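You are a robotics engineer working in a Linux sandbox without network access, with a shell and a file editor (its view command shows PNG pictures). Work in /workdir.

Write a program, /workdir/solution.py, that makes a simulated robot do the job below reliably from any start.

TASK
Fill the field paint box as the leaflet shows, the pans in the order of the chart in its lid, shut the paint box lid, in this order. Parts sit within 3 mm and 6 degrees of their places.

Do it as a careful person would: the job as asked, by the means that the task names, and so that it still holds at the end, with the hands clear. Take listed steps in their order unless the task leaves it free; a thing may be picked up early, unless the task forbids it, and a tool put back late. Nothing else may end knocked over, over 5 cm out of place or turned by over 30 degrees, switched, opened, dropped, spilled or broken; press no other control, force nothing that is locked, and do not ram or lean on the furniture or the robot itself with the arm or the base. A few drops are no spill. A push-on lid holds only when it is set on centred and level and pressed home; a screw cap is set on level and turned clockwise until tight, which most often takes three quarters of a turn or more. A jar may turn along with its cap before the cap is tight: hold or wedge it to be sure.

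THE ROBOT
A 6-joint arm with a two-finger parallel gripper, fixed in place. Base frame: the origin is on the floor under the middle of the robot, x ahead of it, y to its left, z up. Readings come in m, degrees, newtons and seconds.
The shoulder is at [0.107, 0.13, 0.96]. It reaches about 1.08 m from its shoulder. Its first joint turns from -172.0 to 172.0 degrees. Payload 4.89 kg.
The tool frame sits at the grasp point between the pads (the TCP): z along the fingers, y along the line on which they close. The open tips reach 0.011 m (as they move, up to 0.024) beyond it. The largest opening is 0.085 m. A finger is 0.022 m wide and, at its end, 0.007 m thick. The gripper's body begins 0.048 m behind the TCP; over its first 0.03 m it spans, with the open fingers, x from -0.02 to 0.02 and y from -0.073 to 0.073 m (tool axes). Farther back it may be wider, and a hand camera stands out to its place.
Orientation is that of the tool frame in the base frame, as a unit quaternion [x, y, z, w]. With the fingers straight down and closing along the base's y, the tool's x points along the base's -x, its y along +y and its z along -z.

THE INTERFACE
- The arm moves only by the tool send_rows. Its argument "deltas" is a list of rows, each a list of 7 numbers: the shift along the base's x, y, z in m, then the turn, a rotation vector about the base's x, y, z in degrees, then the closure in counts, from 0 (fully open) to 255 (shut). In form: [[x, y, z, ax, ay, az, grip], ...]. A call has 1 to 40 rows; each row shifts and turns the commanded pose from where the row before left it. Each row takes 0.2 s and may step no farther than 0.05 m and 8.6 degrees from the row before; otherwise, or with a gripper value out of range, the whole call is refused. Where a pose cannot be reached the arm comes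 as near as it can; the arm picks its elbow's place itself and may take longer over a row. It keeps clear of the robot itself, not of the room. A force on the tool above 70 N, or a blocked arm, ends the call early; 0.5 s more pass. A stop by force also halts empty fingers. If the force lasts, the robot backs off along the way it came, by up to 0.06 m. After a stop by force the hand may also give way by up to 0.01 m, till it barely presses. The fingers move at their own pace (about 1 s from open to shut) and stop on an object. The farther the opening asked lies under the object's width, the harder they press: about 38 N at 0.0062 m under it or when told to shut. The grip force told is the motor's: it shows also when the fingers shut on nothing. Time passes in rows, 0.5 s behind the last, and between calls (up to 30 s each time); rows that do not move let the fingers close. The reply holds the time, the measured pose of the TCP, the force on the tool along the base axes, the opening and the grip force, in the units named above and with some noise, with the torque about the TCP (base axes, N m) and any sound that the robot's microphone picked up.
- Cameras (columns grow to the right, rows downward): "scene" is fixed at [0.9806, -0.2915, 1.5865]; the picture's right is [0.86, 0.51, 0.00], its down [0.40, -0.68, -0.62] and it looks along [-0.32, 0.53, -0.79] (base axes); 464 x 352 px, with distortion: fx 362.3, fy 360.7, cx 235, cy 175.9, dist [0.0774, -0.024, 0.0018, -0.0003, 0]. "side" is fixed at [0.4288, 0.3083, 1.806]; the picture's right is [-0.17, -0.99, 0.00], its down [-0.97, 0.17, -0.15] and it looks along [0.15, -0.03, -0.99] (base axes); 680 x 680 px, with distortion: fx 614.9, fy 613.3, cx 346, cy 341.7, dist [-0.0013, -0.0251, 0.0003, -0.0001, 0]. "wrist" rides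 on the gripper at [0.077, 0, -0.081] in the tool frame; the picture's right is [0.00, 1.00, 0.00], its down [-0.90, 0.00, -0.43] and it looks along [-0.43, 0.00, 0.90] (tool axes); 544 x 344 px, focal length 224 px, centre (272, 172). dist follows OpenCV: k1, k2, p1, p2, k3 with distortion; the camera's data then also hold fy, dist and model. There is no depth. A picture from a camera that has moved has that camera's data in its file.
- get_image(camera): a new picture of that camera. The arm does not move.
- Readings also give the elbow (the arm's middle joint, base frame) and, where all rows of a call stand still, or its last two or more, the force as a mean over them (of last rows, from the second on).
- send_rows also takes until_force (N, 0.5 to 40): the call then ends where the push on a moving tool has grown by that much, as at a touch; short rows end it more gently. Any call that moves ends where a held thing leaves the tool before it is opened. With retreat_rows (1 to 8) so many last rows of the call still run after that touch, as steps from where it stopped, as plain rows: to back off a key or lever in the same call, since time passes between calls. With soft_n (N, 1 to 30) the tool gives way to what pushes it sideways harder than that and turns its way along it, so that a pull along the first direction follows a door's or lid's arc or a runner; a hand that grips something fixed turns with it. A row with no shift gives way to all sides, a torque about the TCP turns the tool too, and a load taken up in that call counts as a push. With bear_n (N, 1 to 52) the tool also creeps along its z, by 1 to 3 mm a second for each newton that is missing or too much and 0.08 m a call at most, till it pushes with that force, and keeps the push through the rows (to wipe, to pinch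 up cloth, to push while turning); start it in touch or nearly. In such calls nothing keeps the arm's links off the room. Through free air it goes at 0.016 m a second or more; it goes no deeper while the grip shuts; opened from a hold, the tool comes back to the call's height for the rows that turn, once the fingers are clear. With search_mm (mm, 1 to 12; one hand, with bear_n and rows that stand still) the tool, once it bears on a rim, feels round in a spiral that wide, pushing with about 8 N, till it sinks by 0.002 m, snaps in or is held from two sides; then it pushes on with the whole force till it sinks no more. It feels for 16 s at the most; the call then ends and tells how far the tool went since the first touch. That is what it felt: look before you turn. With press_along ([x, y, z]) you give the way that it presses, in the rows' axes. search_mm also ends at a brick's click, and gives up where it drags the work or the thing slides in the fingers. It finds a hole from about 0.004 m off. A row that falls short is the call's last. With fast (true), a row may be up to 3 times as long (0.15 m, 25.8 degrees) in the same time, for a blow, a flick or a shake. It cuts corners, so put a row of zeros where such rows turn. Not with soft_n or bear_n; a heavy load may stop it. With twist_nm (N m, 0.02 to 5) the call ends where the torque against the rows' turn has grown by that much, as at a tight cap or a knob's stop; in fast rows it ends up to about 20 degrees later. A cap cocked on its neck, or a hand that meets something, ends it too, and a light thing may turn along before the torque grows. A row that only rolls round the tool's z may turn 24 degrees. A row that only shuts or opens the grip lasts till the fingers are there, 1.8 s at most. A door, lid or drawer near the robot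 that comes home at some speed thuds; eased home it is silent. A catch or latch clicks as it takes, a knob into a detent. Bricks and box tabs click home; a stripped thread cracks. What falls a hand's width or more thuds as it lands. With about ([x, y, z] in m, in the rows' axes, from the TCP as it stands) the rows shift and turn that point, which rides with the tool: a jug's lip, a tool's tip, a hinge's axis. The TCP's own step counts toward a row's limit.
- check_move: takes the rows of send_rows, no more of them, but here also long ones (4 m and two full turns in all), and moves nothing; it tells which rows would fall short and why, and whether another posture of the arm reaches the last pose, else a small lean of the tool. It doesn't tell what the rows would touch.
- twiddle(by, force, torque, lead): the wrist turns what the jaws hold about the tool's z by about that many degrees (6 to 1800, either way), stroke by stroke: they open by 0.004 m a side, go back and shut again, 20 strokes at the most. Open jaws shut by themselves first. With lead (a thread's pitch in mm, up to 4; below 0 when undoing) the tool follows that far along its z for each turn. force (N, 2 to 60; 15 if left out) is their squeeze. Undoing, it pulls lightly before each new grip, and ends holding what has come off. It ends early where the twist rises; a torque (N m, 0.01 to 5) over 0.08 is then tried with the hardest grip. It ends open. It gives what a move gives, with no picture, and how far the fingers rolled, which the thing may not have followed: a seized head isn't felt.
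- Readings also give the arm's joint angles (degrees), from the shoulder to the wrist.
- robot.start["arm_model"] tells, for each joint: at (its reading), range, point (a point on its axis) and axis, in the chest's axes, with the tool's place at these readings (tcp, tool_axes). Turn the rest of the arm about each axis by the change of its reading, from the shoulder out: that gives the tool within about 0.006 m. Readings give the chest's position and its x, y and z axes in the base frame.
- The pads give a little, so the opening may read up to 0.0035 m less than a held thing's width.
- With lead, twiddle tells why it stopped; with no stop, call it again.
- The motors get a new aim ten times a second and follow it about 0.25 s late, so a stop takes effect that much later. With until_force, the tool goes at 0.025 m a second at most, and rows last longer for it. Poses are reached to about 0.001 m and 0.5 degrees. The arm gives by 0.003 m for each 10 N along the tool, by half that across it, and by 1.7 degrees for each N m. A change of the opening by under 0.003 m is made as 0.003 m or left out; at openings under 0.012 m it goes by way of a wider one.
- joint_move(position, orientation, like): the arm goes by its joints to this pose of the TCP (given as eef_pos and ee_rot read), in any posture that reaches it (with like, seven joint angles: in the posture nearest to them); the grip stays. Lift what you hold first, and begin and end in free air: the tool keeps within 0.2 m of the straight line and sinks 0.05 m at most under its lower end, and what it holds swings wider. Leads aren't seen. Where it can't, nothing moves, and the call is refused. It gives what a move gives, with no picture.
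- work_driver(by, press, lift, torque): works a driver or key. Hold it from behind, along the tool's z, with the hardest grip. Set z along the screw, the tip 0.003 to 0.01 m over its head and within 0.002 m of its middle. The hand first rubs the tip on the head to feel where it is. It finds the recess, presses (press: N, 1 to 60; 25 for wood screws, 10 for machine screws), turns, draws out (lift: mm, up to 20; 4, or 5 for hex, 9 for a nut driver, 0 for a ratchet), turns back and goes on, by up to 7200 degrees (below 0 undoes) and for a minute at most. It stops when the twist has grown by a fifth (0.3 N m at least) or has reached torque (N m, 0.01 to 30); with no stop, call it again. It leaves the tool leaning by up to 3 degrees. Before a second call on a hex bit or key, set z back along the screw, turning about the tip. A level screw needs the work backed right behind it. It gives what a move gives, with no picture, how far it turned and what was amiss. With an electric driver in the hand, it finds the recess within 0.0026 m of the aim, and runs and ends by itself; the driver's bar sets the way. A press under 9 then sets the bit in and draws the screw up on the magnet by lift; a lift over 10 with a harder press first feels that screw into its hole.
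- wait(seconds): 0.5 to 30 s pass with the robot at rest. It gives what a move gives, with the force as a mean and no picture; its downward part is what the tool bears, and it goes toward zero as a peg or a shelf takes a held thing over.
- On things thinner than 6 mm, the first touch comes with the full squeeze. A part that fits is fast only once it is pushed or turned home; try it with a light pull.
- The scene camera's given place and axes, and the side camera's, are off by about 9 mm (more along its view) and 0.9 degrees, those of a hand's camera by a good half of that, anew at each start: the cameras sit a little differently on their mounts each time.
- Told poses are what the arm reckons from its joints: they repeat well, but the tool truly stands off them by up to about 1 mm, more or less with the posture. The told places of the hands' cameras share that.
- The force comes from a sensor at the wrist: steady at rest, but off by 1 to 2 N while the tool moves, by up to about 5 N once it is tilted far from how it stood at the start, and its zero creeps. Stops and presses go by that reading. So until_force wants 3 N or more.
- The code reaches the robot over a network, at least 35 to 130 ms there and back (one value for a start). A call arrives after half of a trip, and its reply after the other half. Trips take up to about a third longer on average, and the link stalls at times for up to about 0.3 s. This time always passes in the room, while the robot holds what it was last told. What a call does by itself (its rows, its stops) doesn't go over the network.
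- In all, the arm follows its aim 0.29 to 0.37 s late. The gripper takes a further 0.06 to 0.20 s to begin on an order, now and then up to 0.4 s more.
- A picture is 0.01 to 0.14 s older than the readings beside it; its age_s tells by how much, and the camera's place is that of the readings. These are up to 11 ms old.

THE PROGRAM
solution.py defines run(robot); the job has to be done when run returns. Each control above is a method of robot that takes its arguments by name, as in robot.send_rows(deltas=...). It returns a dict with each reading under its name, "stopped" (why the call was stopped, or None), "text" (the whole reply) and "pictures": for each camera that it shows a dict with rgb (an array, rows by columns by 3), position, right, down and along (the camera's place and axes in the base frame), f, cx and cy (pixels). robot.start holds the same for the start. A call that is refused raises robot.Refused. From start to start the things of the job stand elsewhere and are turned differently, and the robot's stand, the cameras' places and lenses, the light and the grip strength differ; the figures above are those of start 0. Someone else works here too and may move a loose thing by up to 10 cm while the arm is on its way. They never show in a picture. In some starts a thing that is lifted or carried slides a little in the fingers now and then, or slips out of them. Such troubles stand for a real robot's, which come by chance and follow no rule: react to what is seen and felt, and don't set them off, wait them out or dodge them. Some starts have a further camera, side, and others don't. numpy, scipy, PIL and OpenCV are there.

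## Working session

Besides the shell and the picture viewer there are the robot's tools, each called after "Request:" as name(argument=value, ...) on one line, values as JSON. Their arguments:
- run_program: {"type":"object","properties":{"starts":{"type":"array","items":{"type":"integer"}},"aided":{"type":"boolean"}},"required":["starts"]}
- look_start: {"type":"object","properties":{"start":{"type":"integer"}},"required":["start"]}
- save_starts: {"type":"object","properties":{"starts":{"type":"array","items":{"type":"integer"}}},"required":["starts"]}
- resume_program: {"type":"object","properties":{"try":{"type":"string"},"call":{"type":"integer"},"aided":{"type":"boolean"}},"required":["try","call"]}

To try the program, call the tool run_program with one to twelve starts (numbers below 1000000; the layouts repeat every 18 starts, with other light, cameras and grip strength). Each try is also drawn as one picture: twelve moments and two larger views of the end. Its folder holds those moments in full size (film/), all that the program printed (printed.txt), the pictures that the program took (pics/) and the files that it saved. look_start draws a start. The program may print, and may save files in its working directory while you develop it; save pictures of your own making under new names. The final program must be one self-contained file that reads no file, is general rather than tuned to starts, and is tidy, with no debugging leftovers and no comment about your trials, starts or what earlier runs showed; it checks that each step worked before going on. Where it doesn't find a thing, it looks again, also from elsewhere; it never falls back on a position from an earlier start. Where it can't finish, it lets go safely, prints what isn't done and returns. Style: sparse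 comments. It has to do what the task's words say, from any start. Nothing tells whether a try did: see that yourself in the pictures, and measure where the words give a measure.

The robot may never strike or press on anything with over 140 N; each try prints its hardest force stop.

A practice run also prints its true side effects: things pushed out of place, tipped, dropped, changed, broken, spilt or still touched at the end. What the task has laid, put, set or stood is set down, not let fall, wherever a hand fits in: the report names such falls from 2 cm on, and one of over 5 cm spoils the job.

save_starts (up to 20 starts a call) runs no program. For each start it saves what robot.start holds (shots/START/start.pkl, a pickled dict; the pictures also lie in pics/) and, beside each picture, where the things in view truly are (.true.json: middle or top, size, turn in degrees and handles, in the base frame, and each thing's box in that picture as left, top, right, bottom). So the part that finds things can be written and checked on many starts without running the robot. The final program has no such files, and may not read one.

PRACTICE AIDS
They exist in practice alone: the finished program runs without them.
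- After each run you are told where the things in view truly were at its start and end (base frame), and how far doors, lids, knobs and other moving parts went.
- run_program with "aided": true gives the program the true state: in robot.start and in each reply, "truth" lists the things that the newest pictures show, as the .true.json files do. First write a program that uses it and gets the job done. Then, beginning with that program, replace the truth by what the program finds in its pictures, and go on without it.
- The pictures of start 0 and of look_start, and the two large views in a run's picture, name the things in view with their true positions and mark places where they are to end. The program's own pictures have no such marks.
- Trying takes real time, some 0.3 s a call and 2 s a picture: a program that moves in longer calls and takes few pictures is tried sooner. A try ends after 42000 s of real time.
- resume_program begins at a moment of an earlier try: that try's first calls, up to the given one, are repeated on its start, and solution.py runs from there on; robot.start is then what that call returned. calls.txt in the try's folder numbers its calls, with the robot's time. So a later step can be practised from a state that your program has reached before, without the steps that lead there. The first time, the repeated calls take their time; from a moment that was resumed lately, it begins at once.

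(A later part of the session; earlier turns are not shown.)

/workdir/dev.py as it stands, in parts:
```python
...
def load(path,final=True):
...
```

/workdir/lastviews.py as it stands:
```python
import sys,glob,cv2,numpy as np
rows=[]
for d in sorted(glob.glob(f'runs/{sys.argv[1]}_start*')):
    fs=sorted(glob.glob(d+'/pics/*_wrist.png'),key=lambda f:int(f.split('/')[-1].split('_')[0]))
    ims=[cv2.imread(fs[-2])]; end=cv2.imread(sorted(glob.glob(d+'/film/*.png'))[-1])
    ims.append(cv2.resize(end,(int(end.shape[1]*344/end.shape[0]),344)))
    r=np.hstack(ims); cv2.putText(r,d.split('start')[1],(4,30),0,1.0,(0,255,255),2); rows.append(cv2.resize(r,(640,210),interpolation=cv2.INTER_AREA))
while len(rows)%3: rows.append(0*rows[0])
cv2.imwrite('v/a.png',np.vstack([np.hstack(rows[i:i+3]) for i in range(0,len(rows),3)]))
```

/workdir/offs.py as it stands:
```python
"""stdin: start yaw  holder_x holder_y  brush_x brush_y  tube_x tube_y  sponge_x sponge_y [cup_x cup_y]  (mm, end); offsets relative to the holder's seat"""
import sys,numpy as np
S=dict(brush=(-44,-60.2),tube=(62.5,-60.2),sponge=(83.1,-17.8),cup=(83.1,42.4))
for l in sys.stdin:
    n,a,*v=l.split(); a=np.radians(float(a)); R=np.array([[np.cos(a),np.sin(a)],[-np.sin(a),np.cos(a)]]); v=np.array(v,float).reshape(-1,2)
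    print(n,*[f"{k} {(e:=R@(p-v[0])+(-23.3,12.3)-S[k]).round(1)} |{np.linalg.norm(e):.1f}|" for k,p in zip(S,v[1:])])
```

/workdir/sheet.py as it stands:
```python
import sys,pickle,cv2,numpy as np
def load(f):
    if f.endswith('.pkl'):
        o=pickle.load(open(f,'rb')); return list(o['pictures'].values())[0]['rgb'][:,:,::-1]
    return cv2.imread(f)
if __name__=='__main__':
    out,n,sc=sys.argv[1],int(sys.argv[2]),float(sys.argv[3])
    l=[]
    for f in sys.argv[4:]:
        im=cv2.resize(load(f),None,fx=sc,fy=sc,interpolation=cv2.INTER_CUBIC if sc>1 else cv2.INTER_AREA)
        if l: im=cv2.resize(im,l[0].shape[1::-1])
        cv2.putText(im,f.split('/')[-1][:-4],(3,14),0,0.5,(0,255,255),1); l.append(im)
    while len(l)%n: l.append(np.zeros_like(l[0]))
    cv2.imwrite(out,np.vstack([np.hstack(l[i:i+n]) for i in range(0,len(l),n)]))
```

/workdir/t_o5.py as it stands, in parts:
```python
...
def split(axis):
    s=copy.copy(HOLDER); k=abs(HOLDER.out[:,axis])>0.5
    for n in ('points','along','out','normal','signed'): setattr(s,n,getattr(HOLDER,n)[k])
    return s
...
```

Request:
run_program(starts=[1050,1051,1052,1053,1056,1063,1065,1067,1073,1076,1078,1079])

```text
start 1050: the program ran to its end; ended at 1305 s after 604 calls; force stops 0; side effects: none; picture: runs/037_start1050/film.png
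truly, at the start (base frame, m): pan holder middle [0.578, 0.549, 0.768], turned -45.0 degrees; paint pan middle [0.455, 0.658, 0.746], turned -60.0 degrees; paint pan middle [0.754, 0.069, 0.757], turned -45.0 degrees; paint pan middle [0.771, 0.412, 0.757], turned 49.0 degrees; paint pan middle [0.623, 0.183, 0.757], turned 4.0 degrees; paint pan middle [1.001, 0.081, 0.746], turned 156.0 degrees; paint pan middle [0.499, 0.421, 0.757], turned -134.0 degrees; paint pan middle [0.705, 0.021, 0.75], turned -160.0 degrees; paint pan middle [0.316, 0.5, 0.746], turned -109.0 degrees; paint pan middle [0.823, 0.366, 0.757], turned 100.0 degrees; paint pan middle [0.691, 0.51, 0.757], turned -57.0 degrees; paint pan middle [0.425, 0.457, 0.757], turned -128.0 degrees; paint pan middle [0.913, 0.144, 0.757], turned -118.0 degrees; travel brush middle [0.931, 0.238, 0.762], turned -45.0 degrees; gouache tube middle [0.835, 0.214, 0.757], turned -45.0 degrees; small sponge middle [0.889, -0.002, 0.748], turned 111.0 degrees
truly, at the end (base frame, m): pan holder middle [0.653, 0.324, 0.764], turned -45.0 degrees; paint pan middle [0.628, 0.391, 0.764], turned -45.0 degrees; paint pan middle [0.646, 0.373, 0.764], turned -45.0 degrees; paint pan middle [0.664, 0.354, 0.764], turned 135.0 degrees; paint pan middle [0.683, 0.336, 0.764], turned -45.0 degrees; paint pan middle [0.702, 0.317, 0.764], turned 135.0 degrees; paint pan middle [0.72, 0.299, 0.764], turned 135.0 degrees; paint pan middle [0.585, 0.349, 0.764], turned -45.0 degrees; paint pan middle [0.604, 0.33, 0.764], turned -45.0 degrees; paint pan middle [0.623, 0.312, 0.764], turned 135.0 degrees; paint pan middle [0.641, 0.293, 0.764], turned -45.0 degrees; paint pan middle [0.659, 0.275, 0.764], turned 135.0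 degrees; paint pan middle [0.678, 0.257, 0.764], turned 135.0 degrees; travel brush middle [0.586, 0.287, 0.761], turned -45.0 degrees; gouache tube middle [0.662, 0.211, 0.761], turned -46.0 degrees; small sponge middle [0.706, 0.227, 0.763], turned 135.0 degrees
The box is filled and shut.

start 1051: the program ran to its end; ended at 1086 s after 537 calls; force stops 0; side effects: none; picture: runs/037_start1051/film.png
truly, at the start (base frame, m): pan holder middle [0.613, 0.514, 0.768], turned -45.0 degrees; paint pan middle [0.47, 0.499, 0.757], turned -86.0 degrees; paint pan middle [0.771, 0.01, 0.757], turned 138.0 degrees; paint pan middle [0.556, 0.349, 0.757], turned -81.0 degrees; paint pan middle [0.636, 0.168, 0.757], turned -175.0 degrees; paint pan middle [0.855, -0.066, 0.754], turned -103.0 degrees; paint pan middle [0.402, 0.4, 0.757], turned -127.0 degrees; paint pan middle [0.823, 0.085, 0.757], turned -124.0 degrees; paint pan middle [0.465, 0.358, 0.757], turned -45.0 degrees; paint pan middle [0.756, 0.119, 0.757], turned 15.0 degrees; paint pan middle [0.521, 0.281, 0.757], turned -31.0 degrees; paint pan middle [0.46, 0.6, 0.746], turned -161.0 degrees; paint pan middle [1.02, 0.1, 0.755], turned 83.0 degrees; travel brush middle [0.967, 0.203, 0.762], turned -45.0 degrees; gouache tube middle [0.908, 0.162, 0.757], turned -34.0 degrees; small sponge middle [0.853, 0.019, 0.759], turned 141.0 degrees
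truly, at the end (base frame, m): pan holder middle [0.687, 0.288, 0.764], turned -45.0 degrees; paint pan middle [0.663, 0.355, 0.764], turned -45.0 degrees; paint pan middle [0.681, 0.337, 0.764], turned 135.0 degrees; paint pan middle [0.699, 0.318, 0.764], turned -45.0 degrees; paint pan middle [0.717, 0.3, 0.764], turned 135.0 degrees; paint pan middle [0.736, 0.282, 0.764], turned -45.0 degrees; paint pan middle [0.62, 0.313, 0.764], turned -45.0 degrees; paint pan middle [0.639, 0.294, 0.764], turned -45.0 degrees; paint pan middle [0.658, 0.276, 0.764], turned 135.0 degrees; paint pan middle [0.676, 0.257, 0.764], turned -45.0 degrees; paint pan middle [0.694, 0.24, 0.764], turned 135.0 degrees; paint pan middle [0.712, 0.221, 0.764], turned 135.0 degrees; travel brush middle [0.623, 0.252, 0.761], turned -45.0 degrees; gouache tube middle [0.696, 0.177, 0.761], turned -46.0 degrees; small sponge middle [0.741, 0.192, 0.763], turned 135.0 degrees; water cup middle [0.784, 0.235, 0.764], turned -76.0 degrees
The box is filled and shut.

start 1052: the program ran to its end; ended at 1232 s after 575 calls; force stops 0; side effects: none; picture: runs/037_start1052/film.png
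truly, at the start (base frame, m): pan holder middle [0.507, 0.691, 0.768], turned -45.0 degrees; paint pan middle [0.362, 0.645, 0.757], turned -109.0 degrees; paint pan middle [0.718, 0.221, 0.757], turned -4.0 degrees; paint pan middle [0.733, 0.591, 0.753], turned 135.0 degrees; paint pan middle [0.54, 0.334, 0.757], turned -42.0 degrees; paint pan middle [0.932, 0.4, 0.75], turned 51.0 degrees; paint pan middle [0.333, 0.579, 0.757], turned 131.0 degrees; paint pan middle [0.774, 0.286, 0.757], turned -1.0 degrees; paint pan middle [0.217, 0.657, 0.746], turned 18.0 degrees; paint pan middle [0.692, 0.313, 0.757], turned -133.0 degrees; paint pan middle [0.437, 0.529, 0.757], turned -165.0 degrees; paint pan middle [0.29, 0.675, 0.746], turned 130.0 degrees; paint pan middle [0.916, 0.271, 0.753], turned 65.0 degrees; travel brush middle [0.861, 0.38, 0.762], turned -45.0 degrees; gouache tube middle [0.765, 0.356, 0.757], turned -45.0 degrees; small sponge middle [0.825, 0.189, 0.758], turned 76.0 degrees
truly, at the end (base frame, m): pan holder middle [0.581, 0.465, 0.764], turned -45.0 degrees; paint pan middle [0.556, 0.533, 0.764], turned -45.0 degrees; paint pan middle [0.575, 0.514, 0.764], turned 134.0 degrees; paint pan middle [0.593, 0.496, 0.764], turned 134.0 degrees; paint pan middle [0.611, 0.477, 0.764], turned -46.0 degrees; paint pan middle [0.63, 0.459, 0.764], turned 135.0 degrees; paint pan middle [0.648, 0.44, 0.764], turned 135.0 degrees; paint pan middle [0.514, 0.49, 0.764], turned 134.0 degrees; paint pan middle [0.532, 0.472, 0.764], turned -46.0 degrees; paint pan middle [0.551, 0.453, 0.764], turned -45.0 degrees; paint pan middle [0.569, 0.435, 0.764], turned 135.0 degrees; paint pan middle [0.587, 0.416, 0.764], turned 134.0 degrees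; paint pan middle [0.606, 0.397, 0.764], turned -45.0 degrees; travel brush middle [0.516, 0.428, 0.761], turned -45.0 degrees; gouache tube middle [0.591, 0.354, 0.761], turned -45.0 degrees; small sponge middle [0.634, 0.369, 0.763], turned 135.0 degrees
The box is filled and shut.

start 1053: the program ran to its end; ended at 1078 s after 506 calls; force stops 0; side effects: none; picture: runs/037_start1053/film.png
truly, at the start (base frame, m): pan holder middle [0.542, 0.514, 0.768], turned -45.0 degrees; paint pan middle [0.382, 0.499, 0.757], turned 169.0 degrees; paint pan middle [0.75, 0.047, 0.757], turned -132.0 degrees; paint pan middle [0.628, 0.1, 0.757], turned -33.0 degrees; paint pan middle [0.682, 0.124, 0.757], turned 95.0 degrees; paint pan middle [0.815, 0.011, 0.757], turned -118.0 degrees; paint pan middle [0.393, 0.382, 0.757], turned -179.0 degrees; paint pan middle [0.767, 0.124, 0.757], turned 79.0 degrees; paint pan middle [0.32, 0.452, 0.753], turned 94.0 degrees; paint pan middle [0.865, 0.314, 0.754], turned -9.0 degrees; paint pan middle [0.479, 0.242, 0.757], turned 124.0 degrees; paint pan middle [0.438, 0.464, 0.757], turned -112.0 degrees; paint pan middle [0.855, 0.03, 0.757], turned 146.0 degrees; travel brush middle [0.896, 0.203, 0.762], turned -45.0 degrees; gouache tube middle [0.838, 0.127, 0.757], turned 126.0 degrees; small sponge middle [0.909, 0.095, 0.759], turned -31.0 degrees
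truly, at the end (base frame, m): pan holder middle [0.616, 0.289, 0.764], turned -45.0 degrees; paint pan middle [0.591, 0.356, 0.764], turned 135.0 degrees; paint pan middle [0.61, 0.338, 0.764], turned -45.0 degrees; paint pan middle [0.628, 0.319, 0.764], turned -45.0 degrees; paint pan middle [0.646, 0.301, 0.764], turned 134.0 degrees; paint pan middle [0.665, 0.282, 0.764], turned -45.0 degrees; paint pan middle [0.683, 0.264, 0.764], turned 135.0 degrees; paint pan middle [0.549, 0.314, 0.764], turned 135.0 degrees; paint pan middle [0.567, 0.295, 0.764], turned 134.0 degrees; paint pan middle [0.586, 0.277, 0.764], turned 135.0 degrees; paint pan middle [0.604, 0.258, 0.764], turned 136.0 degrees; paint pan middle [0.623, 0.24, 0.764], turned 135.0 degrees; paint pan middle [0.641, 0.222, 0.764], turned 135.0 degrees; travel brush middle [0.551, 0.253, 0.761], turned -46.0 degrees; gouache tube middle [0.626, 0.177, 0.761], turned -46.0 degrees; small sponge middle [0.67, 0.192, 0.763], turned -45.0 degrees
The box is filled and shut.

start 1056: the program ran to its end; ended at 1252 s after 589 calls; force stops 0; side effects: none; picture: runs/037_start1056/film.png
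truly, at the start (base frame, m): pan holder middle [0.507, 0.62, 0.768], turned -45.0 degrees; paint pan middle [0.334, 0.575, 0.757], turned -34.0 degrees; paint pan middle [0.832, 0.294, 0.757], turned 51.0 degrees; paint pan middle [0.45, 0.472, 0.757], turned -45.0 degrees; paint pan middle [0.744, 0.472, 0.757], turned -103.0 degrees; paint pan middle [0.971, 0.29, 0.746], turned -135.0 degrees; paint pan middle [0.302, 0.51, 0.757], turned 172.0 degrees; paint pan middle [0.919, 0.346, 0.746], turned 53.0 degrees; paint pan middle [0.359, 0.465, 0.757], turned -45.0 degrees; paint pan middle [0.553, 0.243, 0.757], turned 133.0 degrees; paint pan middle [0.651, 0.575, 0.757], turned -133.0 degrees; paint pan middle [0.375, 0.721, 0.746], turned -169.0 degrees; paint pan middle [0.823, 0.115, 0.755], turned -93.0 degrees; travel brush middle [0.861, 0.309, 0.762], turned -45.0 degrees; gouache tube middle [0.801, 0.223, 0.757], turned -61.0 degrees; small sponge middle [0.902, 0.196, 0.759], turned -125.0 degrees
truly, at the end (base frame, m): pan holder middle [0.581, 0.394, 0.764], turned -45.0 degrees; paint pan middle [0.557, 0.462, 0.764], turned -45.0 degrees; paint pan middle [0.575, 0.443, 0.764], turned 135.0 degrees; paint pan middle [0.594, 0.424, 0.764], turned -45.0 degrees; paint pan middle [0.612, 0.406, 0.764], turned -46.0 degrees; paint pan middle [0.63, 0.388, 0.764], turned -45.0 degrees; paint pan middle [0.514, 0.42, 0.764], turned 134.0 degrees; paint pan middle [0.533, 0.401, 0.764], turned -46.0 degrees; paint pan middle [0.552, 0.383, 0.764], turned 135.0 degrees; paint pan middle [0.569, 0.364, 0.764], turned 135.0 degrees; paint pan middle [0.587, 0.345, 0.764], turned 135.0 degrees; paint pan middle [0.606, 0.327, 0.764], turned -45.0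 degrees; travel brush middle [0.516, 0.357, 0.761], turned -45.0 degrees; gouache tube middle [0.59, 0.283, 0.761], turned -45.0 degrees; small sponge middle [0.635, 0.298, 0.763], turned 135.0 degrees; water cup middle [0.678, 0.34, 0.764], turned -89.0 degrees
The box is filled and shut.

start 1063: the program ran to its end; ended at 1713 s after 788 calls; force stops 0; side effects: none; picture: runs/037_start1063/film.png
truly, at the start (base frame, m): pan holder middle [0.648, 0.549, 0.768], turned -45.0 degrees; paint pan middle [0.473, 0.554, 0.746], turned 85.0 degrees; paint pan middle [0.785, 0.089, 0.757], turned -147.0 degrees; paint pan middle [0.863, 0.213, 0.757], turned -160.0 degrees; paint pan middle [0.886, 0.434, 0.754], turned -27.0 degrees; paint pan middle [0.91, -0.074, 0.746], turned -116.0 degrees; paint pan middle [0.385, 0.503, 0.746], turned 23.0 degrees; paint pan middle [1.026, 0.281, 0.757], turned 60.0 degrees; paint pan middle [0.605, 0.455, 0.757], turned 5.0 degrees; paint pan middle [0.942, 0.417, 0.746], turned -75.0 degrees; paint pan middle [0.655, 0.226, 0.757], turned 1.0 degrees; paint pan middle [0.511, 0.593, 0.75], turned 144.0 degrees; paint pan middle [0.897, 0.01, 0.757], turned 53.0 degrees; travel brush middle [1.002, 0.238, 0.762], turned -45.0 degrees; gouache tube middle [0.905, 0.179, 0.757], turned -121.0 degrees; small sponge middle [0.94, 0.119, 0.759], turned 38.0 degrees
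truly, at the end (base frame, m): pan holder middle [0.723, 0.324, 0.764], turned -45.0 degrees; paint pan middle [0.697, 0.392, 0.764], turned 134.0 degrees; paint pan middle [0.716, 0.373, 0.764], turned -45.0 degrees; paint pan middle [0.735, 0.354, 0.764], turned -45.0 degrees; paint pan middle [0.753, 0.336, 0.764], turned 135.0 degrees; paint pan middle [0.772, 0.318, 0.764], turned -44.0 degrees; paint pan middle [0.79, 0.299, 0.764], turned -45.0 degrees; paint pan middle [0.656, 0.349, 0.764], turned 135.0 degrees; paint pan middle [0.675, 0.331, 0.764], turned 135.0 degrees; paint pan middle [0.692, 0.313, 0.764], turned -46.0 degrees; paint pan middle [0.711, 0.294, 0.764], turned -45.0 degrees; paint pan middle [0.729, 0.276, 0.764], turned 135.0 degrees; paint pan middle [0.748, 0.257, 0.764], turned -45.0 degrees; travel brush middle [0.659, 0.287, 0.761], turned -47.0 degrees; gouache tube middle [0.732, 0.212, 0.761], turned -45.0 degrees; small sponge middle [0.777, 0.227, 0.763], turned -45.0 degrees
The box is filled and shut.

start 1065: the program ran to its end; ended at 1132 s after 553 calls; force stops 0; side effects: none; picture: runs/037_start1065/film.png
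truly, at the start (base frame, m): pan holder middle [0.578, 0.549, 0.768], turned -45.0 degrees; paint pan middle [0.467, 0.444, 0.757], turned -45.0 degrees; paint pan middle [0.876, 0.244, 0.757], turned 65.0 degrees; paint pan middle [0.709, 0.493, 0.757], turned -6.0 degrees; paint pan middle [0.518, 0.289, 0.757], turned -130.0 degrees; paint pan middle [0.785, 0.037, 0.757], turned 22.0 degrees; paint pan middle [0.419, 0.416, 0.757], turned 146.0 degrees; paint pan middle [0.773, 0.115, 0.757], turned 47.0 degrees; paint pan middle [0.288, 0.521, 0.746], turned -139.0 degrees; paint pan middle [0.762, 0.204, 0.757], turned -144.0 degrees; paint pan middle [0.503, 0.38, 0.757], turned 25.0 degrees; paint pan middle [0.46, 0.503, 0.757], turned -45.0 degrees; paint pan middle [0.92, 0.172, 0.757], turned 97.0 degrees; travel brush middle [0.931, 0.238, 0.762], turned -45.0 degrees; gouache tube middle [0.991, 0.266, 0.747], turned -34.0 degrees; small sponge middle [0.845, -0.028, 0.748], turned -43.0 degrees
truly, at the end (base frame, m): pan holder middle [0.652, 0.323, 0.764], turned -45.0 degrees; paint pan middle [0.627, 0.391, 0.764], turned -45.0 degrees; paint pan middle [0.646, 0.372, 0.764], turned 135.0 degrees; paint pan middle [0.664, 0.354, 0.764], turned 135.0 degrees; paint pan middle [0.683, 0.335, 0.764], turned -45.0 degrees; paint pan middle [0.701, 0.317, 0.764], turned -45.0 degrees; paint pan middle [0.719, 0.298, 0.764], turned 135.0 degrees; paint pan middle [0.585, 0.348, 0.764], turned 135.0 degrees; paint pan middle [0.603, 0.33, 0.764], turned -46.0 degrees; paint pan middle [0.622, 0.311, 0.764], turned -45.0 degrees; paint pan middle [0.64, 0.293, 0.764], turned -45.0 degrees; paint pan middle [0.659, 0.275, 0.764], turned -45.0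 degrees; paint pan middle [0.676, 0.256, 0.764], turned 135.0 degrees; travel brush middle [0.586, 0.288, 0.761], turned -45.0 degrees; gouache tube middle [0.661, 0.212, 0.761], turned -45.0 degrees; small sponge middle [0.706, 0.227, 0.763], turned -46.0 degrees
The box is filled and shut.

start 1067: the program ran to its end; ended at 1346 s after 595 calls; force stops 0; side effects: none; picture: runs/037_start1067/film.png
truly, at the start (base frame, m): pan holder middle [0.472, 0.655, 0.768], turned -45.0 degrees; paint pan middle [0.343, 0.655, 0.757], turned -143.0 degrees; paint pan middle [0.673, 0.25, 0.757], turned -105.0 degrees; paint pan middle [0.382, 0.433, 0.757], turned -72.0 degrees; paint pan middle [0.48, 0.309, 0.757], turned -135.0 degrees; paint pan middle [0.945, 0.235, 0.746], turned -43.0 degrees; paint pan middle [0.221, 0.572, 0.752], turned 64.0 degrees; paint pan middle [0.81, 0.299, 0.757], turned -145.0 degrees; paint pan middle [0.36, 0.493, 0.757], turned 78.0 degrees; paint pan middle [0.688, 0.494, 0.757], turned 46.0 degrees; paint pan middle [0.61, 0.629, 0.757], turned -173.0 degrees; paint pan middle [0.274, 0.601, 0.757], turned -125.0 degrees; paint pan middle [0.843, 0.112, 0.746], turned -38.0 degrees; travel brush middle [0.825, 0.344, 0.762], turned -45.0 degrees; gouache tube middle [0.732, 0.289, 0.757], turned -26.0 degrees; small sponge middle [0.92, 0.335, 0.757], turned 102.0 degrees
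truly, at the end (base frame, m): pan holder middle [0.546, 0.43, 0.764], turned -45.0 degrees; paint pan middle [0.521, 0.498, 0.764], turned -45.0 degrees; paint pan middle [0.539, 0.478, 0.764], turned -45.0 degrees; paint pan middle [0.558, 0.46, 0.764], turned -45.0 degrees; paint pan middle [0.576, 0.442, 0.764], turned -44.0 degrees; paint pan middle [0.594, 0.424, 0.764], turned -45.0 degrees; paint pan middle [0.613, 0.405, 0.764], turned -45.0 degrees; paint pan middle [0.478, 0.455, 0.764], turned -45.0 degrees; paint pan middle [0.497, 0.437, 0.764], turned 135.0 degrees; paint pan middle [0.534, 0.4, 0.764], turned 135.0 degrees; paint pan middle [0.553, 0.381, 0.764], turned 135.0 degrees; paint pan middle [0.571, 0.363, 0.764], turned -46.0 degrees; travel brush middle [0.48, 0.394, 0.761], turned -45.0 degrees; gouache tube middle [0.555, 0.319, 0.761], turned -45.0 degrees; small sponge middle [0.599, 0.334, 0.763], turned -45.0 degrees; water cup middle [0.643, 0.376, 0.764], turned -44.0 degrees
The box is filled and shut.

start 1073: the program ran to its end; ended at 1393 s after 659 calls; force stops 0; side effects: none; picture: runs/037_start1073/film.png
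truly, at the start (base frame, m): pan holder middle [0.747, 0.48, 0.768], turned -90.0 degrees; paint pan middle [0.718, 0.608, 0.75], turned -106.0 degrees; paint pan middle [0.499, -0.012, 0.757], turned -62.0 degrees; paint pan middle [0.742, 0.121, 0.757], turned 18.0 degrees; paint pan middle [0.514, 0.11, 0.757], turned -136.0 degrees; paint pan middle [0.559, -0.108, 0.752], turned -168.0 degrees; paint pan middle [0.617, 0.63, 0.746], turned -2.0 degrees; paint pan middle [0.618, 0.024, 0.757], turned 5.0 degrees; paint pan middle [0.512, 0.476, 0.757], turned -172.0 degrees; paint pan middle [0.798, 0.27, 0.757], turned 10.0 degrees; paint pan middle [0.515, 0.355, 0.757], turned 50.0 degrees; paint pan middle [0.609, 0.572, 0.757], turned 138.0 degrees; paint pan middle [0.847, -0.046, 0.75], turned 176.0 degrees; travel brush middle [0.777, 0.01, 0.762], turned -90.0 degrees; gouache tube middle [0.653, 0.015, 0.757], turned -90.0 degrees; small sponge middle [0.73, -0.073, 0.759], turned 88.0 degrees
truly, at the end (base frame, m): pan holder middle [0.64, 0.269, 0.764], turned -90.0 degrees; paint pan middle [0.669, 0.334, 0.764], turned -90.0 degrees; paint pan middle [0.67, 0.308, 0.764], turned 90.0 degrees; paint pan middle [0.67, 0.282, 0.764], turned 91.0 degrees; paint pan middle [0.67, 0.255, 0.764], turned -90.0 degrees; paint pan middle [0.669, 0.23, 0.764], turned -90.0 degrees; paint pan middle [0.67, 0.203, 0.764], turned -90.0 degrees; paint pan middle [0.61, 0.334, 0.764], turned 90.0 degrees; paint pan middle [0.609, 0.308, 0.764], turned -90.0 degrees; paint pan middle [0.61, 0.255, 0.764], turned 90.0 degrees; paint pan middle [0.61, 0.23, 0.764], turned 90.0 degrees; paint pan middle [0.609, 0.203, 0.764], turned -90.0 degrees; travel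 brush middle [0.568, 0.289, 0.761], turned -90.0 degrees; gouache tube middle [0.568, 0.183, 0.761], turned -90.0 degrees; small sponge middle [0.61, 0.163, 0.763], turned 90.0 degrees; water cup middle [0.67, 0.162, 0.764], turned -121.0 degrees
The box is filled and shut.

start 1076: the program ran to its end; ended at 1283 s after 597 calls; force stops 0; side effects: none; picture: runs/037_start1076/film.png
truly, at the start (base frame, m): pan holder middle [0.578, 0.549, 0.768], turned -45.0 degrees; paint pan middle [0.454, 0.536, 0.757], turned -110.0 degrees; paint pan middle [0.874, 0.238, 0.757], turned -38.0 degrees; paint pan middle [0.69, 0.506, 0.757], turned 56.0 degrees; paint pan middle [0.7, 0.115, 0.757], turned -2.0 degrees; paint pan middle [1.05, 0.177, 0.746], turned -45.0 degrees; paint pan middle [0.336, 0.507, 0.746], turned 133.0 degrees; paint pan middle [0.804, 0.118, 0.757], turned -45.0 degrees; paint pan middle [0.472, 0.382, 0.757], turned 43.0 degrees; paint pan middle [0.856, 0.358, 0.757], turned 100.0 degrees; paint pan middle [0.518, 0.279, 0.757], turned -5.0 degrees; paint pan middle [0.382, 0.572, 0.746], turned -102.0 degrees; paint pan middle [1.017, 0.253, 0.746], turned 113.0 degrees; travel brush middle [0.931, 0.238, 0.762], turned -45.0 degrees; gouache tube middle [0.822, 0.187, 0.757], turned 85.0 degrees; small sponge middle [0.894, 0.014, 0.748], turned 153.0 degrees
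truly, at the end (base frame, m): pan holder middle [0.652, 0.324, 0.764], turned -45.0 degrees; paint pan middle [0.627, 0.392, 0.764], turned -45.0 degrees; paint pan middle [0.645, 0.373, 0.764], turned 135.0 degrees; paint pan middle [0.664, 0.355, 0.764], turned 135.0 degrees; paint pan middle [0.682, 0.336, 0.764], turned -45.0 degrees; paint pan middle [0.701, 0.318, 0.764], turned -45.0 degrees; paint pan middle [0.72, 0.299, 0.764], turned 135.0 degrees; paint pan middle [0.584, 0.349, 0.764], turned -45.0 degrees; paint pan middle [0.603, 0.331, 0.764], turned 136.0 degrees; paint pan middle [0.622, 0.312, 0.764], turned 135.0 degrees; paint pan middle [0.64, 0.294, 0.764], turned -45.0 degrees; paint pan middle [0.659, 0.275, 0.764], turned 135.0 degrees; paint pan middle [0.677, 0.257, 0.764], turned 135.0 degrees; travel brush middle [0.587, 0.287, 0.761], turned -45.0 degrees; gouache tube middle [0.662, 0.213, 0.761], turned -46.0 degrees; small sponge middle [0.706, 0.228, 0.763], turned 135.0 degrees
The box is filled and shut.

start 1078: the program ran to its end; ended at 1171 s after 550 calls; force stops 0; side effects: none; picture: runs/037_start1078/film.png
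truly, at the start (base frame, m): pan holder middle [0.507, 0.62, 0.768], turned -45.0 degrees; paint pan middle [0.357, 0.669, 0.746], turned 42.0 degrees; paint pan middle [0.684, 0.139, 0.757], turned -45.0 degrees; paint pan middle [0.444, 0.444, 0.757], turned -157.0 degrees; paint pan middle [0.775, 0.386, 0.757], turned -33.0 degrees; paint pan middle [0.858, 0.169, 0.757], turned 22.0 degrees; paint pan middle [0.292, 0.534, 0.757], turned 54.0 degrees; paint pan middle [0.621, 0.118, 0.752], turned -38.0 degrees; paint pan middle [0.359, 0.465, 0.757], turned -45.0 degrees; paint pan middle [0.639, 0.197, 0.757], turned -135.0 degrees; paint pan middle [0.611, 0.567, 0.757], turned -110.0 degrees; paint pan middle [0.366, 0.523, 0.757], turned -89.0 degrees; paint pan middle [0.849, 0.069, 0.746], turned 167.0 degrees; travel brush middle [0.861, 0.309, 0.762], turned -45.0 degrees; gouache tube middle [0.729, 0.226, 0.757], turned 20.0 degrees; small sponge middle [0.943, 0.309, 0.757], turned -95.0 degrees
truly, at the end (base frame, m): pan holder middle [0.581, 0.394, 0.764], turned -45.0 degrees; paint pan middle [0.556, 0.461, 0.764], turned 135.0 degrees; paint pan middle [0.574, 0.443, 0.764], turned -45.0 degrees; paint pan middle [0.593, 0.424, 0.764], turned -45.0 degrees; paint pan middle [0.611, 0.405, 0.764], turned -44.0 degrees; paint pan middle [0.629, 0.387, 0.764], turned -45.0 degrees; paint pan middle [0.648, 0.369, 0.764], turned -44.0 degrees; paint pan middle [0.514, 0.419, 0.764], turned 134.0 degrees; paint pan middle [0.532, 0.401, 0.764], turned -45.0 degrees; paint pan middle [0.551, 0.382, 0.764], turned -45.0 degrees; paint pan middle [0.569, 0.363, 0.764], turned -45.0 degrees; paint pan middle [0.588, 0.345, 0.764], turned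 135.0 degrees; paint pan middle [0.605, 0.326, 0.764], turned 135.0 degrees; travel brush middle [0.515, 0.358, 0.761], turned -45.0 degrees; gouache tube middle [0.591, 0.283, 0.761], turned -45.0 degrees; small sponge middle [0.635, 0.298, 0.763], turned 136.0 degrees
The box is filled and shut.

start 1079: the program ran to its end; ended at 1212 s after 557 calls; force stops 0; side effects: none; picture: runs/037_start1079/film.png
truly, at the start (base frame, m): pan holder middle [0.542, 0.655, 0.768], turned -45.0 degrees; paint pan middle [0.407, 0.684, 0.753], turned 75.0 degrees; paint pan middle [0.729, 0.146, 0.757], turned -128.0 degrees; paint pan middle [0.496, 0.483, 0.757], turned -3.0 degrees; paint pan middle [0.736, 0.298, 0.757], turned -157.0 degrees; paint pan middle [0.989, 0.31, 0.757], turned -12.0 degrees; paint pan middle [0.27, 0.607, 0.746], turned -145.0 degrees; paint pan middle [0.872, 0.319, 0.757], turned -37.0 degrees; paint pan middle [0.424, 0.501, 0.757], turned 50.0 degrees; paint pan middle [0.835, 0.466, 0.757], turned 178.0 degrees; paint pan middle [0.755, 0.549, 0.757], turned 165.0 degrees; paint pan middle [0.45, 0.625, 0.757], turned -103.0 degrees; paint pan middle [0.842, 0.07, 0.746], turned 113.0 degrees; travel brush middle [0.896, 0.344, 0.762], turned -45.0 degrees; gouache tube middle [0.8, 0.275, 0.757], turned -157.0 degrees; small sponge middle [0.921, 0.204, 0.756], turned -169.0 degrees
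truly, at the end (base frame, m): pan holder middle [0.616, 0.43, 0.764], turned -45.0 degrees; paint pan middle [0.591, 0.497, 0.764], turned 135.0 degrees; paint pan middle [0.61, 0.479, 0.764], turned -45.0 degrees; paint pan middle [0.628, 0.46, 0.764], turned -45.0 degrees; paint pan middle [0.647, 0.442, 0.764], turned 135.0 degrees; paint pan middle [0.665, 0.423, 0.764], turned -45.0 degrees; paint pan middle [0.684, 0.405, 0.764], turned 136.0 degrees; paint pan middle [0.549, 0.455, 0.764], turned -45.0 degrees; paint pan middle [0.567, 0.437, 0.764], turned 135.0 degrees; paint pan middle [0.587, 0.418, 0.764], turned -45.0 degrees; paint pan middle [0.604, 0.4, 0.764], turned 135.0 degrees; paint pan middle [0.624, 0.381, 0.764], turned 135.0 degrees; paint pan middle [0.641, 0.363, 0.764], turned 136.0 degrees; travel brush middle [0.551, 0.393, 0.761], turned -45.0 degrees; gouache tube middle [0.626, 0.318, 0.761], turned -45.0 degrees; small sponge middle [0.67, 0.334, 0.763], turned 135.0 degrees
The box is filled and shut.
```

```bash
cd /workdir && cmp solution.py final_candidate6.py && echo "solution = final6"
python offs.py <<'EOF'
1050 -45 653 324 586 287 662 211 706 227
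1051 -45 687 288 623 252 696 177 741 192 784 235
1052 -45 581 465 516 428 591 354 634 369
1053 -45 616 289 551 253 626 177 670 192
1056 -45 581 394 516 357 590 283 635 298 678 340
1063 -45 723 324 659 287 732 212 777 227
1065 -45 652 323 586 288 661 212 706 227
1067 -45 546 430 480 394 555 319 599 334 643 376
1073 -90 640 269 568 289 568 183 610 163 670 162
1076 -45 652 324 587 287 662 213 706 228
1078 -45 581 394 515 358 591 283 635 298
1079 -45 616 430 551 393 626 318 670 334
EOF
for d in runs/037_start*; do echo "$d: $(tr '\n' '|' < $d/printed.txt)"; done; python lastviews.py 037
```

```text
solution = final6
1050 brush [-0.5 -1. ] |1.2| tube [ 0.5 -1. ] |1.1| sponge [-0.3 -1. ] |1.1|
1051 brush [0.9 1.8] |2.0| tube [-0.9  0.4] |1.0| sponge [-0.3  0.4] |0.5| cup [-0.3  1. ] |1.1|
1052 brush [0.9 0.4] |1.0| tube [-0.2  1.1] |1.1| sponge [-1.  -0.3] |1.1|
1053 brush [0.2 1.1] |1.1| tube [0.5 0.4] |0.6| sponge [ 0.4 -0.3] |0.5|
1056 brush [0.9 0.4] |1.0| tube [-0.9  0.4] |1.0| sponge [-0.3  0.4] |0.5| cup [0.4 0.3] |0.5|
1063 brush [1.6 1.1] |1.9| tube [-0.2 -0.3] |0.4| sponge [ 0.4 -0.3] |0.5|
1065 brush [-1.2  1.1] |1.6| tube [-0.9  0.4] |1.0| sponge [-0.3  0.4] |0.5|
1067 brush [-0.5  0.4] |0.6| tube [-0.9  0.4] |1.0| sponge [-1.  -0.3] |1.1| cup [0.4 0.3] |0.5|
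1073 brush [0.7 0.5] |0.9| tube [0.2 0.5] |0.5| sponge [-0.4  0.1] |0.4| cup [ 0.6 -0.1] |0.6|
1076 brush [0.9 0.4] |1.0| tube [-0.2  1.1] |1.1| sponge [-0.3  0.4] |0.5|
1078 brush [-0.5  0.4] |0.6| tube [-0.2  1.1] |1.1| sponge [-0.3  0.4] |0.5|
1079 brush [0.9 0.4] |1.0| tube [0.5 0.4] |0.6| sponge [-0.3  0.4] |0.5|
runs/037_start1050: The box is filled and shut.|
runs/037_start1051: The box is filled and shut.|
runs/037_start1052: The box is filled and shut.|
runs/037_start1053: The box is filled and shut.|
runs/037_start1056: The box is filled and shut.|
runs/037_start1063: The box is filled and shut.|
runs/037_start1065: The box is filled and shut.|
runs/037_start1067: The box is filled and shut.|
runs/037_start1073: The box is filled and shut.|
runs/037_start1076: The box is filled and shut.|
runs/037_start1078: The box is filled and shut.|
runs/037_start1079: The box is filled and shut.|
```

View /workdir/v/a.png

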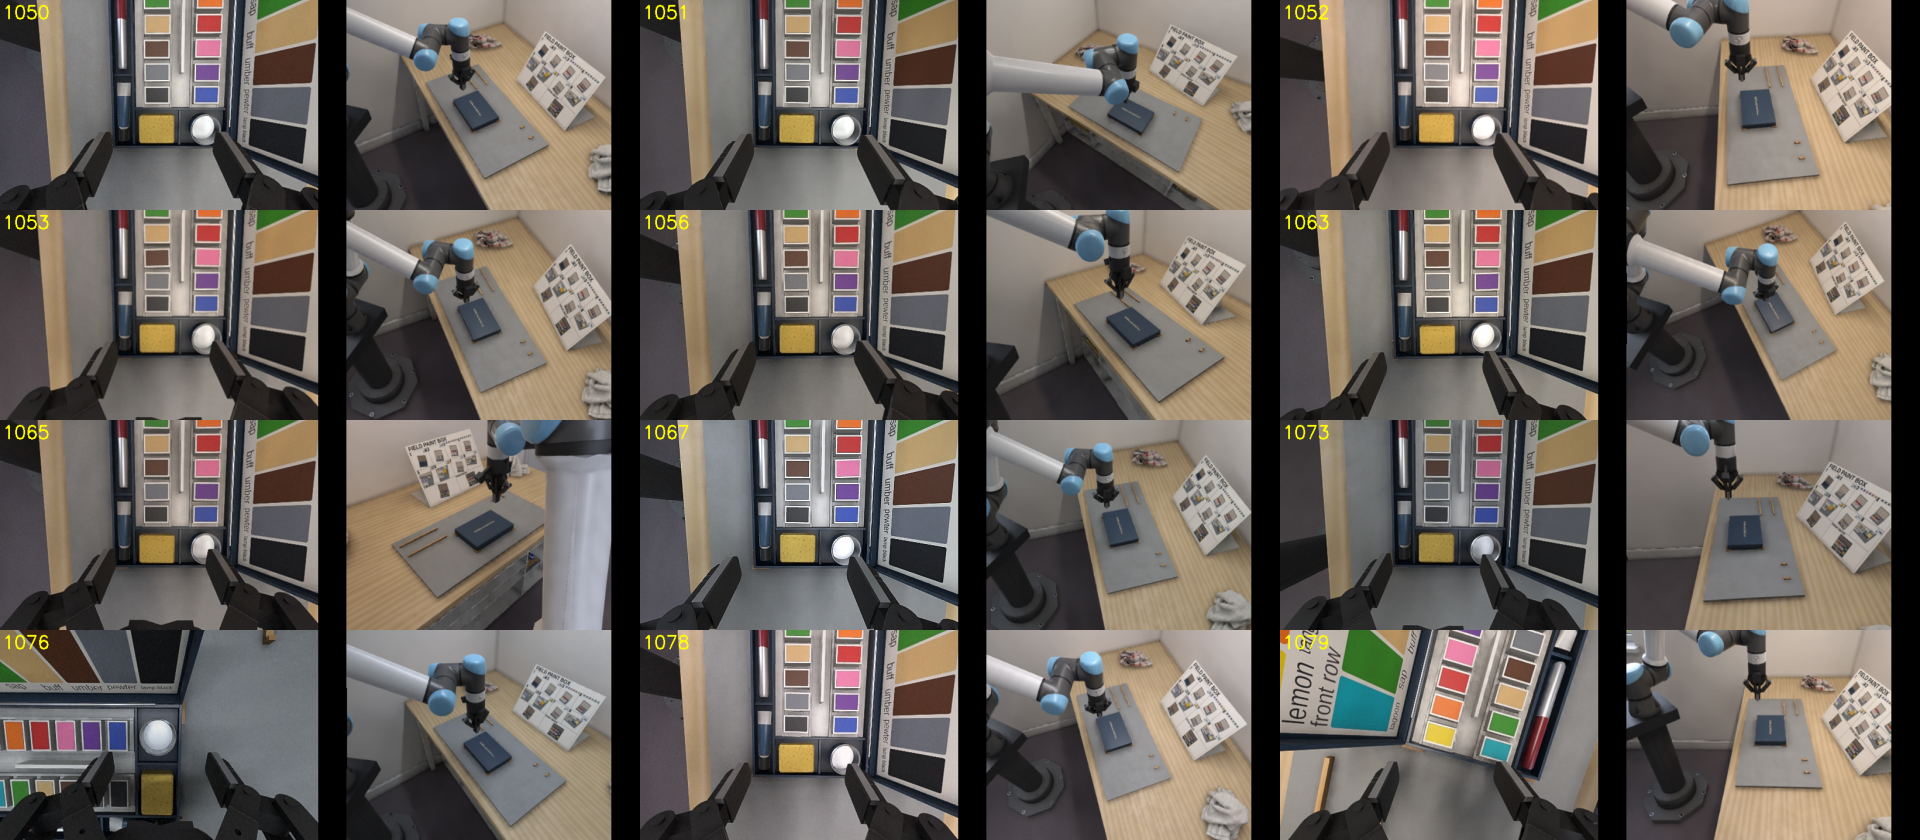

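```bash
cd /workdir && ls runs/037_start1063; cat > t_tl2.py <<'EOF'
import glob,json,os,sys,numpy as np
H={1050:(578,549,-45),1051:(613,514,-45),1052:(507,691,-45),1053:(542,514,-45),1056:(507,620,-45),1063:(648,549,-45),1065:(578,549,-45),1067:(472,655,-45),1073:(747,480,-90),1076:(578,549,-45),1078:(507,620,-45),1079:(542,655,-45)}
for st,(hx,hy,a) in H.items():
    c,s=np.cos(np.radians(a)),np.sin(np.radians(a)); R=np.array([[c,-s],[s,c]]); o=np.array([hx,hy])+R@[235.4,-119.9]
    rows=[]
    for f in sorted(glob.glob(f'/workdir/runs/037_start{st}/pics/*_wrist.json'),key=lambda f:int(os.path.basename(f).split('_')[0])):
        n=int(os.path.basename(f).split('_')[0]); j=json.load(open(f))
        p=1000*np.array(j['position']); al,dn=np.array(j['along']),np.array(j['down'])
        tx,tz=-0.43*al-0.9*dn,0.9*al-0.43*dn; t=p-77*tx+81*tz
        w=R.T@(t[:2]-o); rows.append((n,w[0],w[1],t[2]-751))
    low=[r for r in rows if r[3]<32]
    print(st,len(rows),'views; grips seen:',len(low),'|',' '.join(f"{n}:({x:.0f},{y:.0f})" for n,x,y,z in low if abs(x)<110 and abs(y)<80), '| outside', sum(not(abs(x)<110 and abs(y)<80) for n,x,y,z in low))
    if st==1063: print('   ',' '.join(f"{n}:({x:.0f},{y:.0f},{z:.0f})" for n,x,y,z in rows if z<60))
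EOF
python t_tl2.py
```

```text
calls.txt
film
film.png
pics
printed.txt
solution.py
1050 155 views; grips seen: 19 |  | outside 19
1051 137 views; grips seen: 16 |  | outside 16
1052 151 views; grips seen: 18 |  | outside 18
1053 133 views; grips seen: 16 |  | outside 16
1056 146 views; grips seen: 18 |  | outside 18
1063 175 views; grips seen: 23 |  | outside 23
    60:(-237,120,41) 64:(-25,13,54) 77:(-347,5,54) 79:(-370,17,54) 83:(-366,-2,56) 88:(-366,-2,15) 91:(-294,-11,47) 111:(-292,-10,32) 115:(-90,43,53) 136:(185,-108,31) 140:(-64,43,55) 161:(153,35,31) 164:(-38,43,55) 192:(14,210,40) 210:(6,212,24) 215:(198,-80,46) 233:(198,-70,31) 236:(-11,44,55) 247:(376,-123,53) 249:(403,-122,54) 257:(389,-135,20) 260:(14,43,54) 271:(-410,-105,53) 273:(-397,-80,54) 280:(-391,-100,21) 284:(40,43,53) 294:(216,159,55) 300:(222,191,57) 304:(222,190,27) 307:(232,-76,47) 325:(228,-70,31) 328:(-90,-17,52) 350:(-201,23,32) 353:(-63,-17,55) 371:(62,233,59) 375:(62,233,18) 380:(198,-71,50) 397:(198,-68,31) 400:(-38,-17,55) 422:(-3,-104,31) 425:(-12,-17,55) 443:(-386,55,58) 446:(-386,50,56) 450:(-385,50,15) 453:(-276,-10,46) 471:(-292,-10,31) 474:(15,-16,55) 495:(321,-86,31) 516:(268,-72,31) 532:(133,-38,56) 536:(133,-38,26) 539:(199,-68,47) 557:(198,-69,31) 560:(41,-16,53) 583:(-316,-113,35) 586:(82,43,56) 606:(274,22,31) 609:(81,-17,52) 625:(234,133,58) 629:(233,143,31) 632:(-46,-59,57) 640:(-83,-55,59) 661:(-8,-64,58) 681:(-8,-64,59) 700:(-8,-64,58) 720:(-8,-64,58) 738:(-8,-64,58) 756:(-7,-64,58) 779:(-7,-64,58) 786:(207,31,60) 790:(208,31,28) 793:(72,-59,56) 801:(99,-64,59)
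1065 143 views; grips seen: 17 |  | outside 17
1067 151 views; grips seen: 16 |  | outside 16
1073 160 views; grips seen: 21 |  | outside 21
1076 156 views; grips seen: 20 |  | outside 20
1078 143 views; grips seen: 17 |  | outside 17
1079 144 views; grips seen: 18 |  | outside 18
```

```bash
cd /workdir && cat >> t_tl2.py <<'EOF'
    nxt={r[0]:rows[i+1:i+3] for i,r in enumerate(rows)}
    print('     grip -> next views:',' '.join(f"{r[0]}({r[1]:.0f},{r[2]:.0f})>"+','.join(f"{q[0]}:z{q[3]:.0f}" for q in nxt[r[0]]) for r in rows if r[3]<42 and (not nxt[r[0]] or nxt[r[0]][0][3]>66)))
EOF
python t_tl2.py | grep -E "grip ->|views;" | cut -c1-260; ls runs/037_start1063/pics | grep png | awk -F_ '$1>=485 && $1<=540' | tr '\n' ' '; P=runs/037_start1063/pics; python sheet.py v/a.png 4 0.8 $(ls $P/*_wrist.png | awk -F'[/_]' '$5>=490 && $5<=540' | head -12)
```

```text
1050 155 views; grips seen: 19 |  | outside 19
     grip -> next views: 
1051 137 views; grips seen: 16 |  | outside 16
     grip -> next views: 
1052 151 views; grips seen: 18 |  | outside 18
     grip -> next views: 
1053 133 views; grips seen: 16 |  | outside 16
     grip -> next views: 
1056 146 views; grips seen: 18 |  | outside 18
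     grip -> next views: 
1063 175 views; grips seen: 23 |  | outside 23
     grip -> next views: 192(14,210)>199:z96,201:z96 516(268,-72)>523:z80,525:z80
1065 143 views; grips seen: 17 |  | outside 17
     grip -> next views: 
1067 151 views; grips seen: 16 |  | outside 16
     grip -> next views: 172(15,-119)>180:z88,182:z87
1073 160 views; grips seen: 21 |  | outside 21
     grip -> next views: 
1076 156 views; grips seen: 20 |  | outside 20
     grip -> next views: 
1078 143 views; grips seen: 17 |  | outside 17
     grip -> next views: 
1079 144 views; grips seen: 18 |  | outside 18
     grip -> next views: 
486_wrist.png 488_wrist.png 491_wrist.png 495_wrist.png 502_wrist.png 504_wrist.png 506_wrist.png 508_wrist.png 511_wrist.png 516_wrist.png 523_wrist.png 525_wrist.png 527_wrist.png 529_wrist.png 532_wrist.png 536_wrist.png 539_wrist.png 
```

View /workdir/v/a.png

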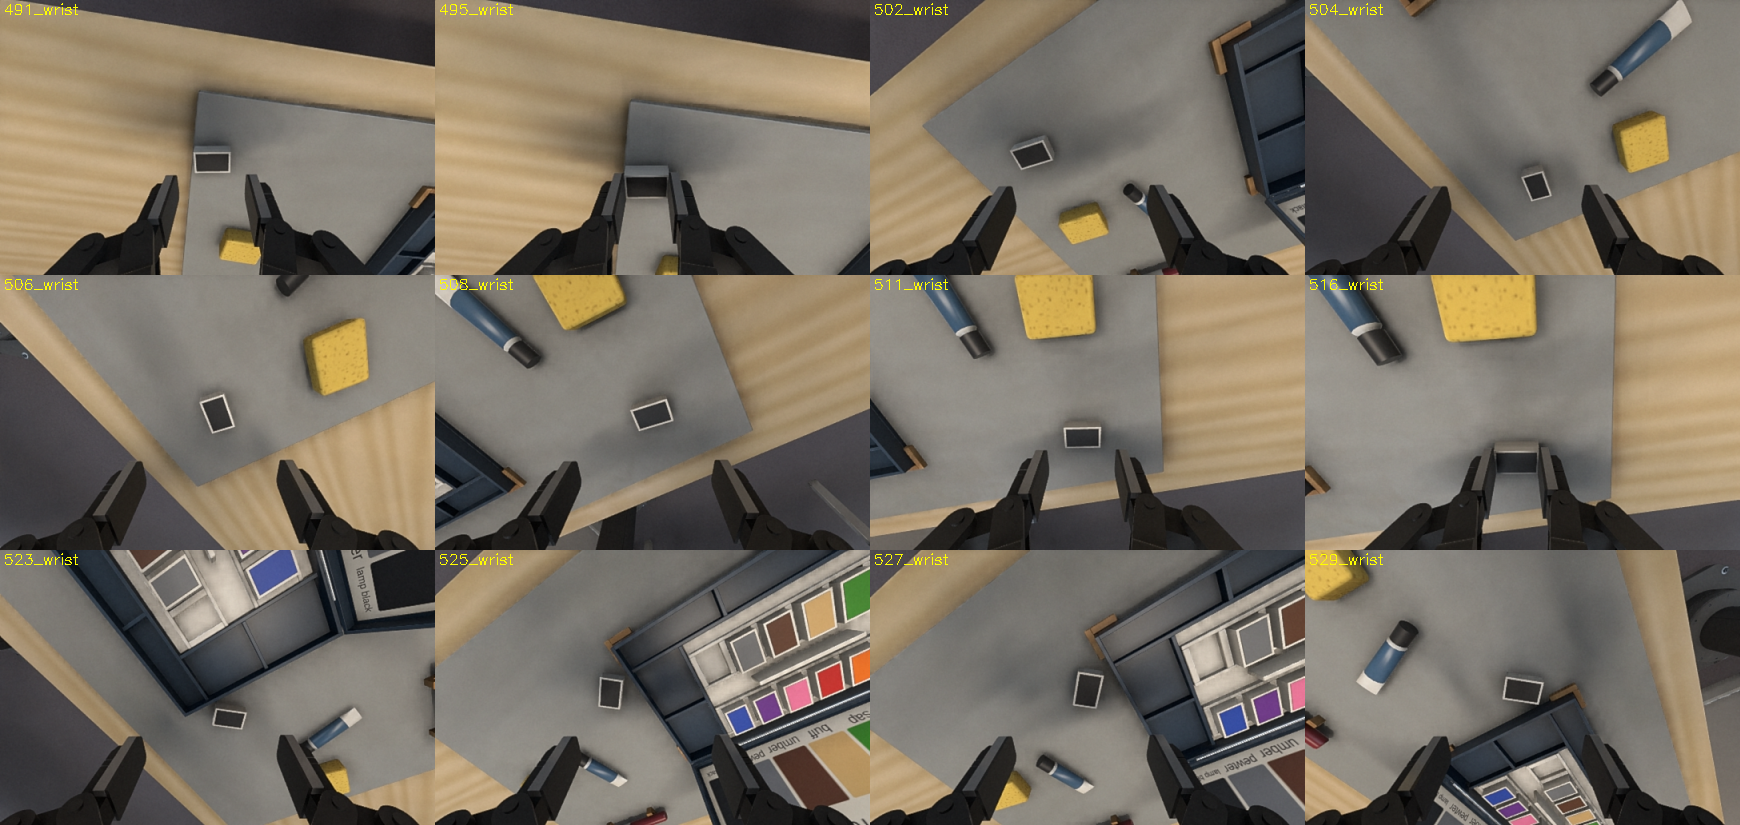

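```bash
cd /workdir && cat >> t_tl2.py <<'EOF'
    print('     late:',st,' '.join(f"{r[0]}({r[1]:.0f},{r[2]:.0f},{r[3]:.0f})>{nxt[r[0]][0][0]}({nxt[r[0]][0][1]:.0f},{nxt[r[0]][0][2]:.0f},{nxt[r[0]][0][3]:.0f})" for r in rows if r[3]<45 and nxt[r[0]] and nxt[r[0]][0][0]-r[0]>5))
EOF
python t_tl2.py | grep late:; A=runs/037_start1063/pics; B=runs/037_start1067/pics; python sheet.py v/a.png 4 0.8 $(ls $A/*_wrist.png | awk -F'[/_]' '$5>=185' | head -8) $(ls $B/*_wrist.png | awk -F'[/_]' '$5>=166' | head -8)
```

```text
     late: 1050 
     late: 1051 
     late: 1052 249(260,-87,43)>259(263,-78,69)
     late: 1053 
     late: 1056 
     late: 1063 192(14,210,40)>199(9,191,96) 495(321,-86,31)>502(234,-47,65) 516(268,-72,31)>523(107,-43,80)
     late: 1065 530(258,45,42)>538(260,37,54)
     late: 1067 172(15,-119,32)>180(-20,42,88) 190(-10,43,45)>197(-5,40,88)
     late: 1073 115(-215,-40,44)>126(-212,-42,54) 500(297,-52,44)>509(301,-55,54)
     late: 1076 288(231,-24,31)>294(224,-25,52) 524(363,-36,19)>532(253,-26,55)
     late: 1078 
     late: 1079 
```

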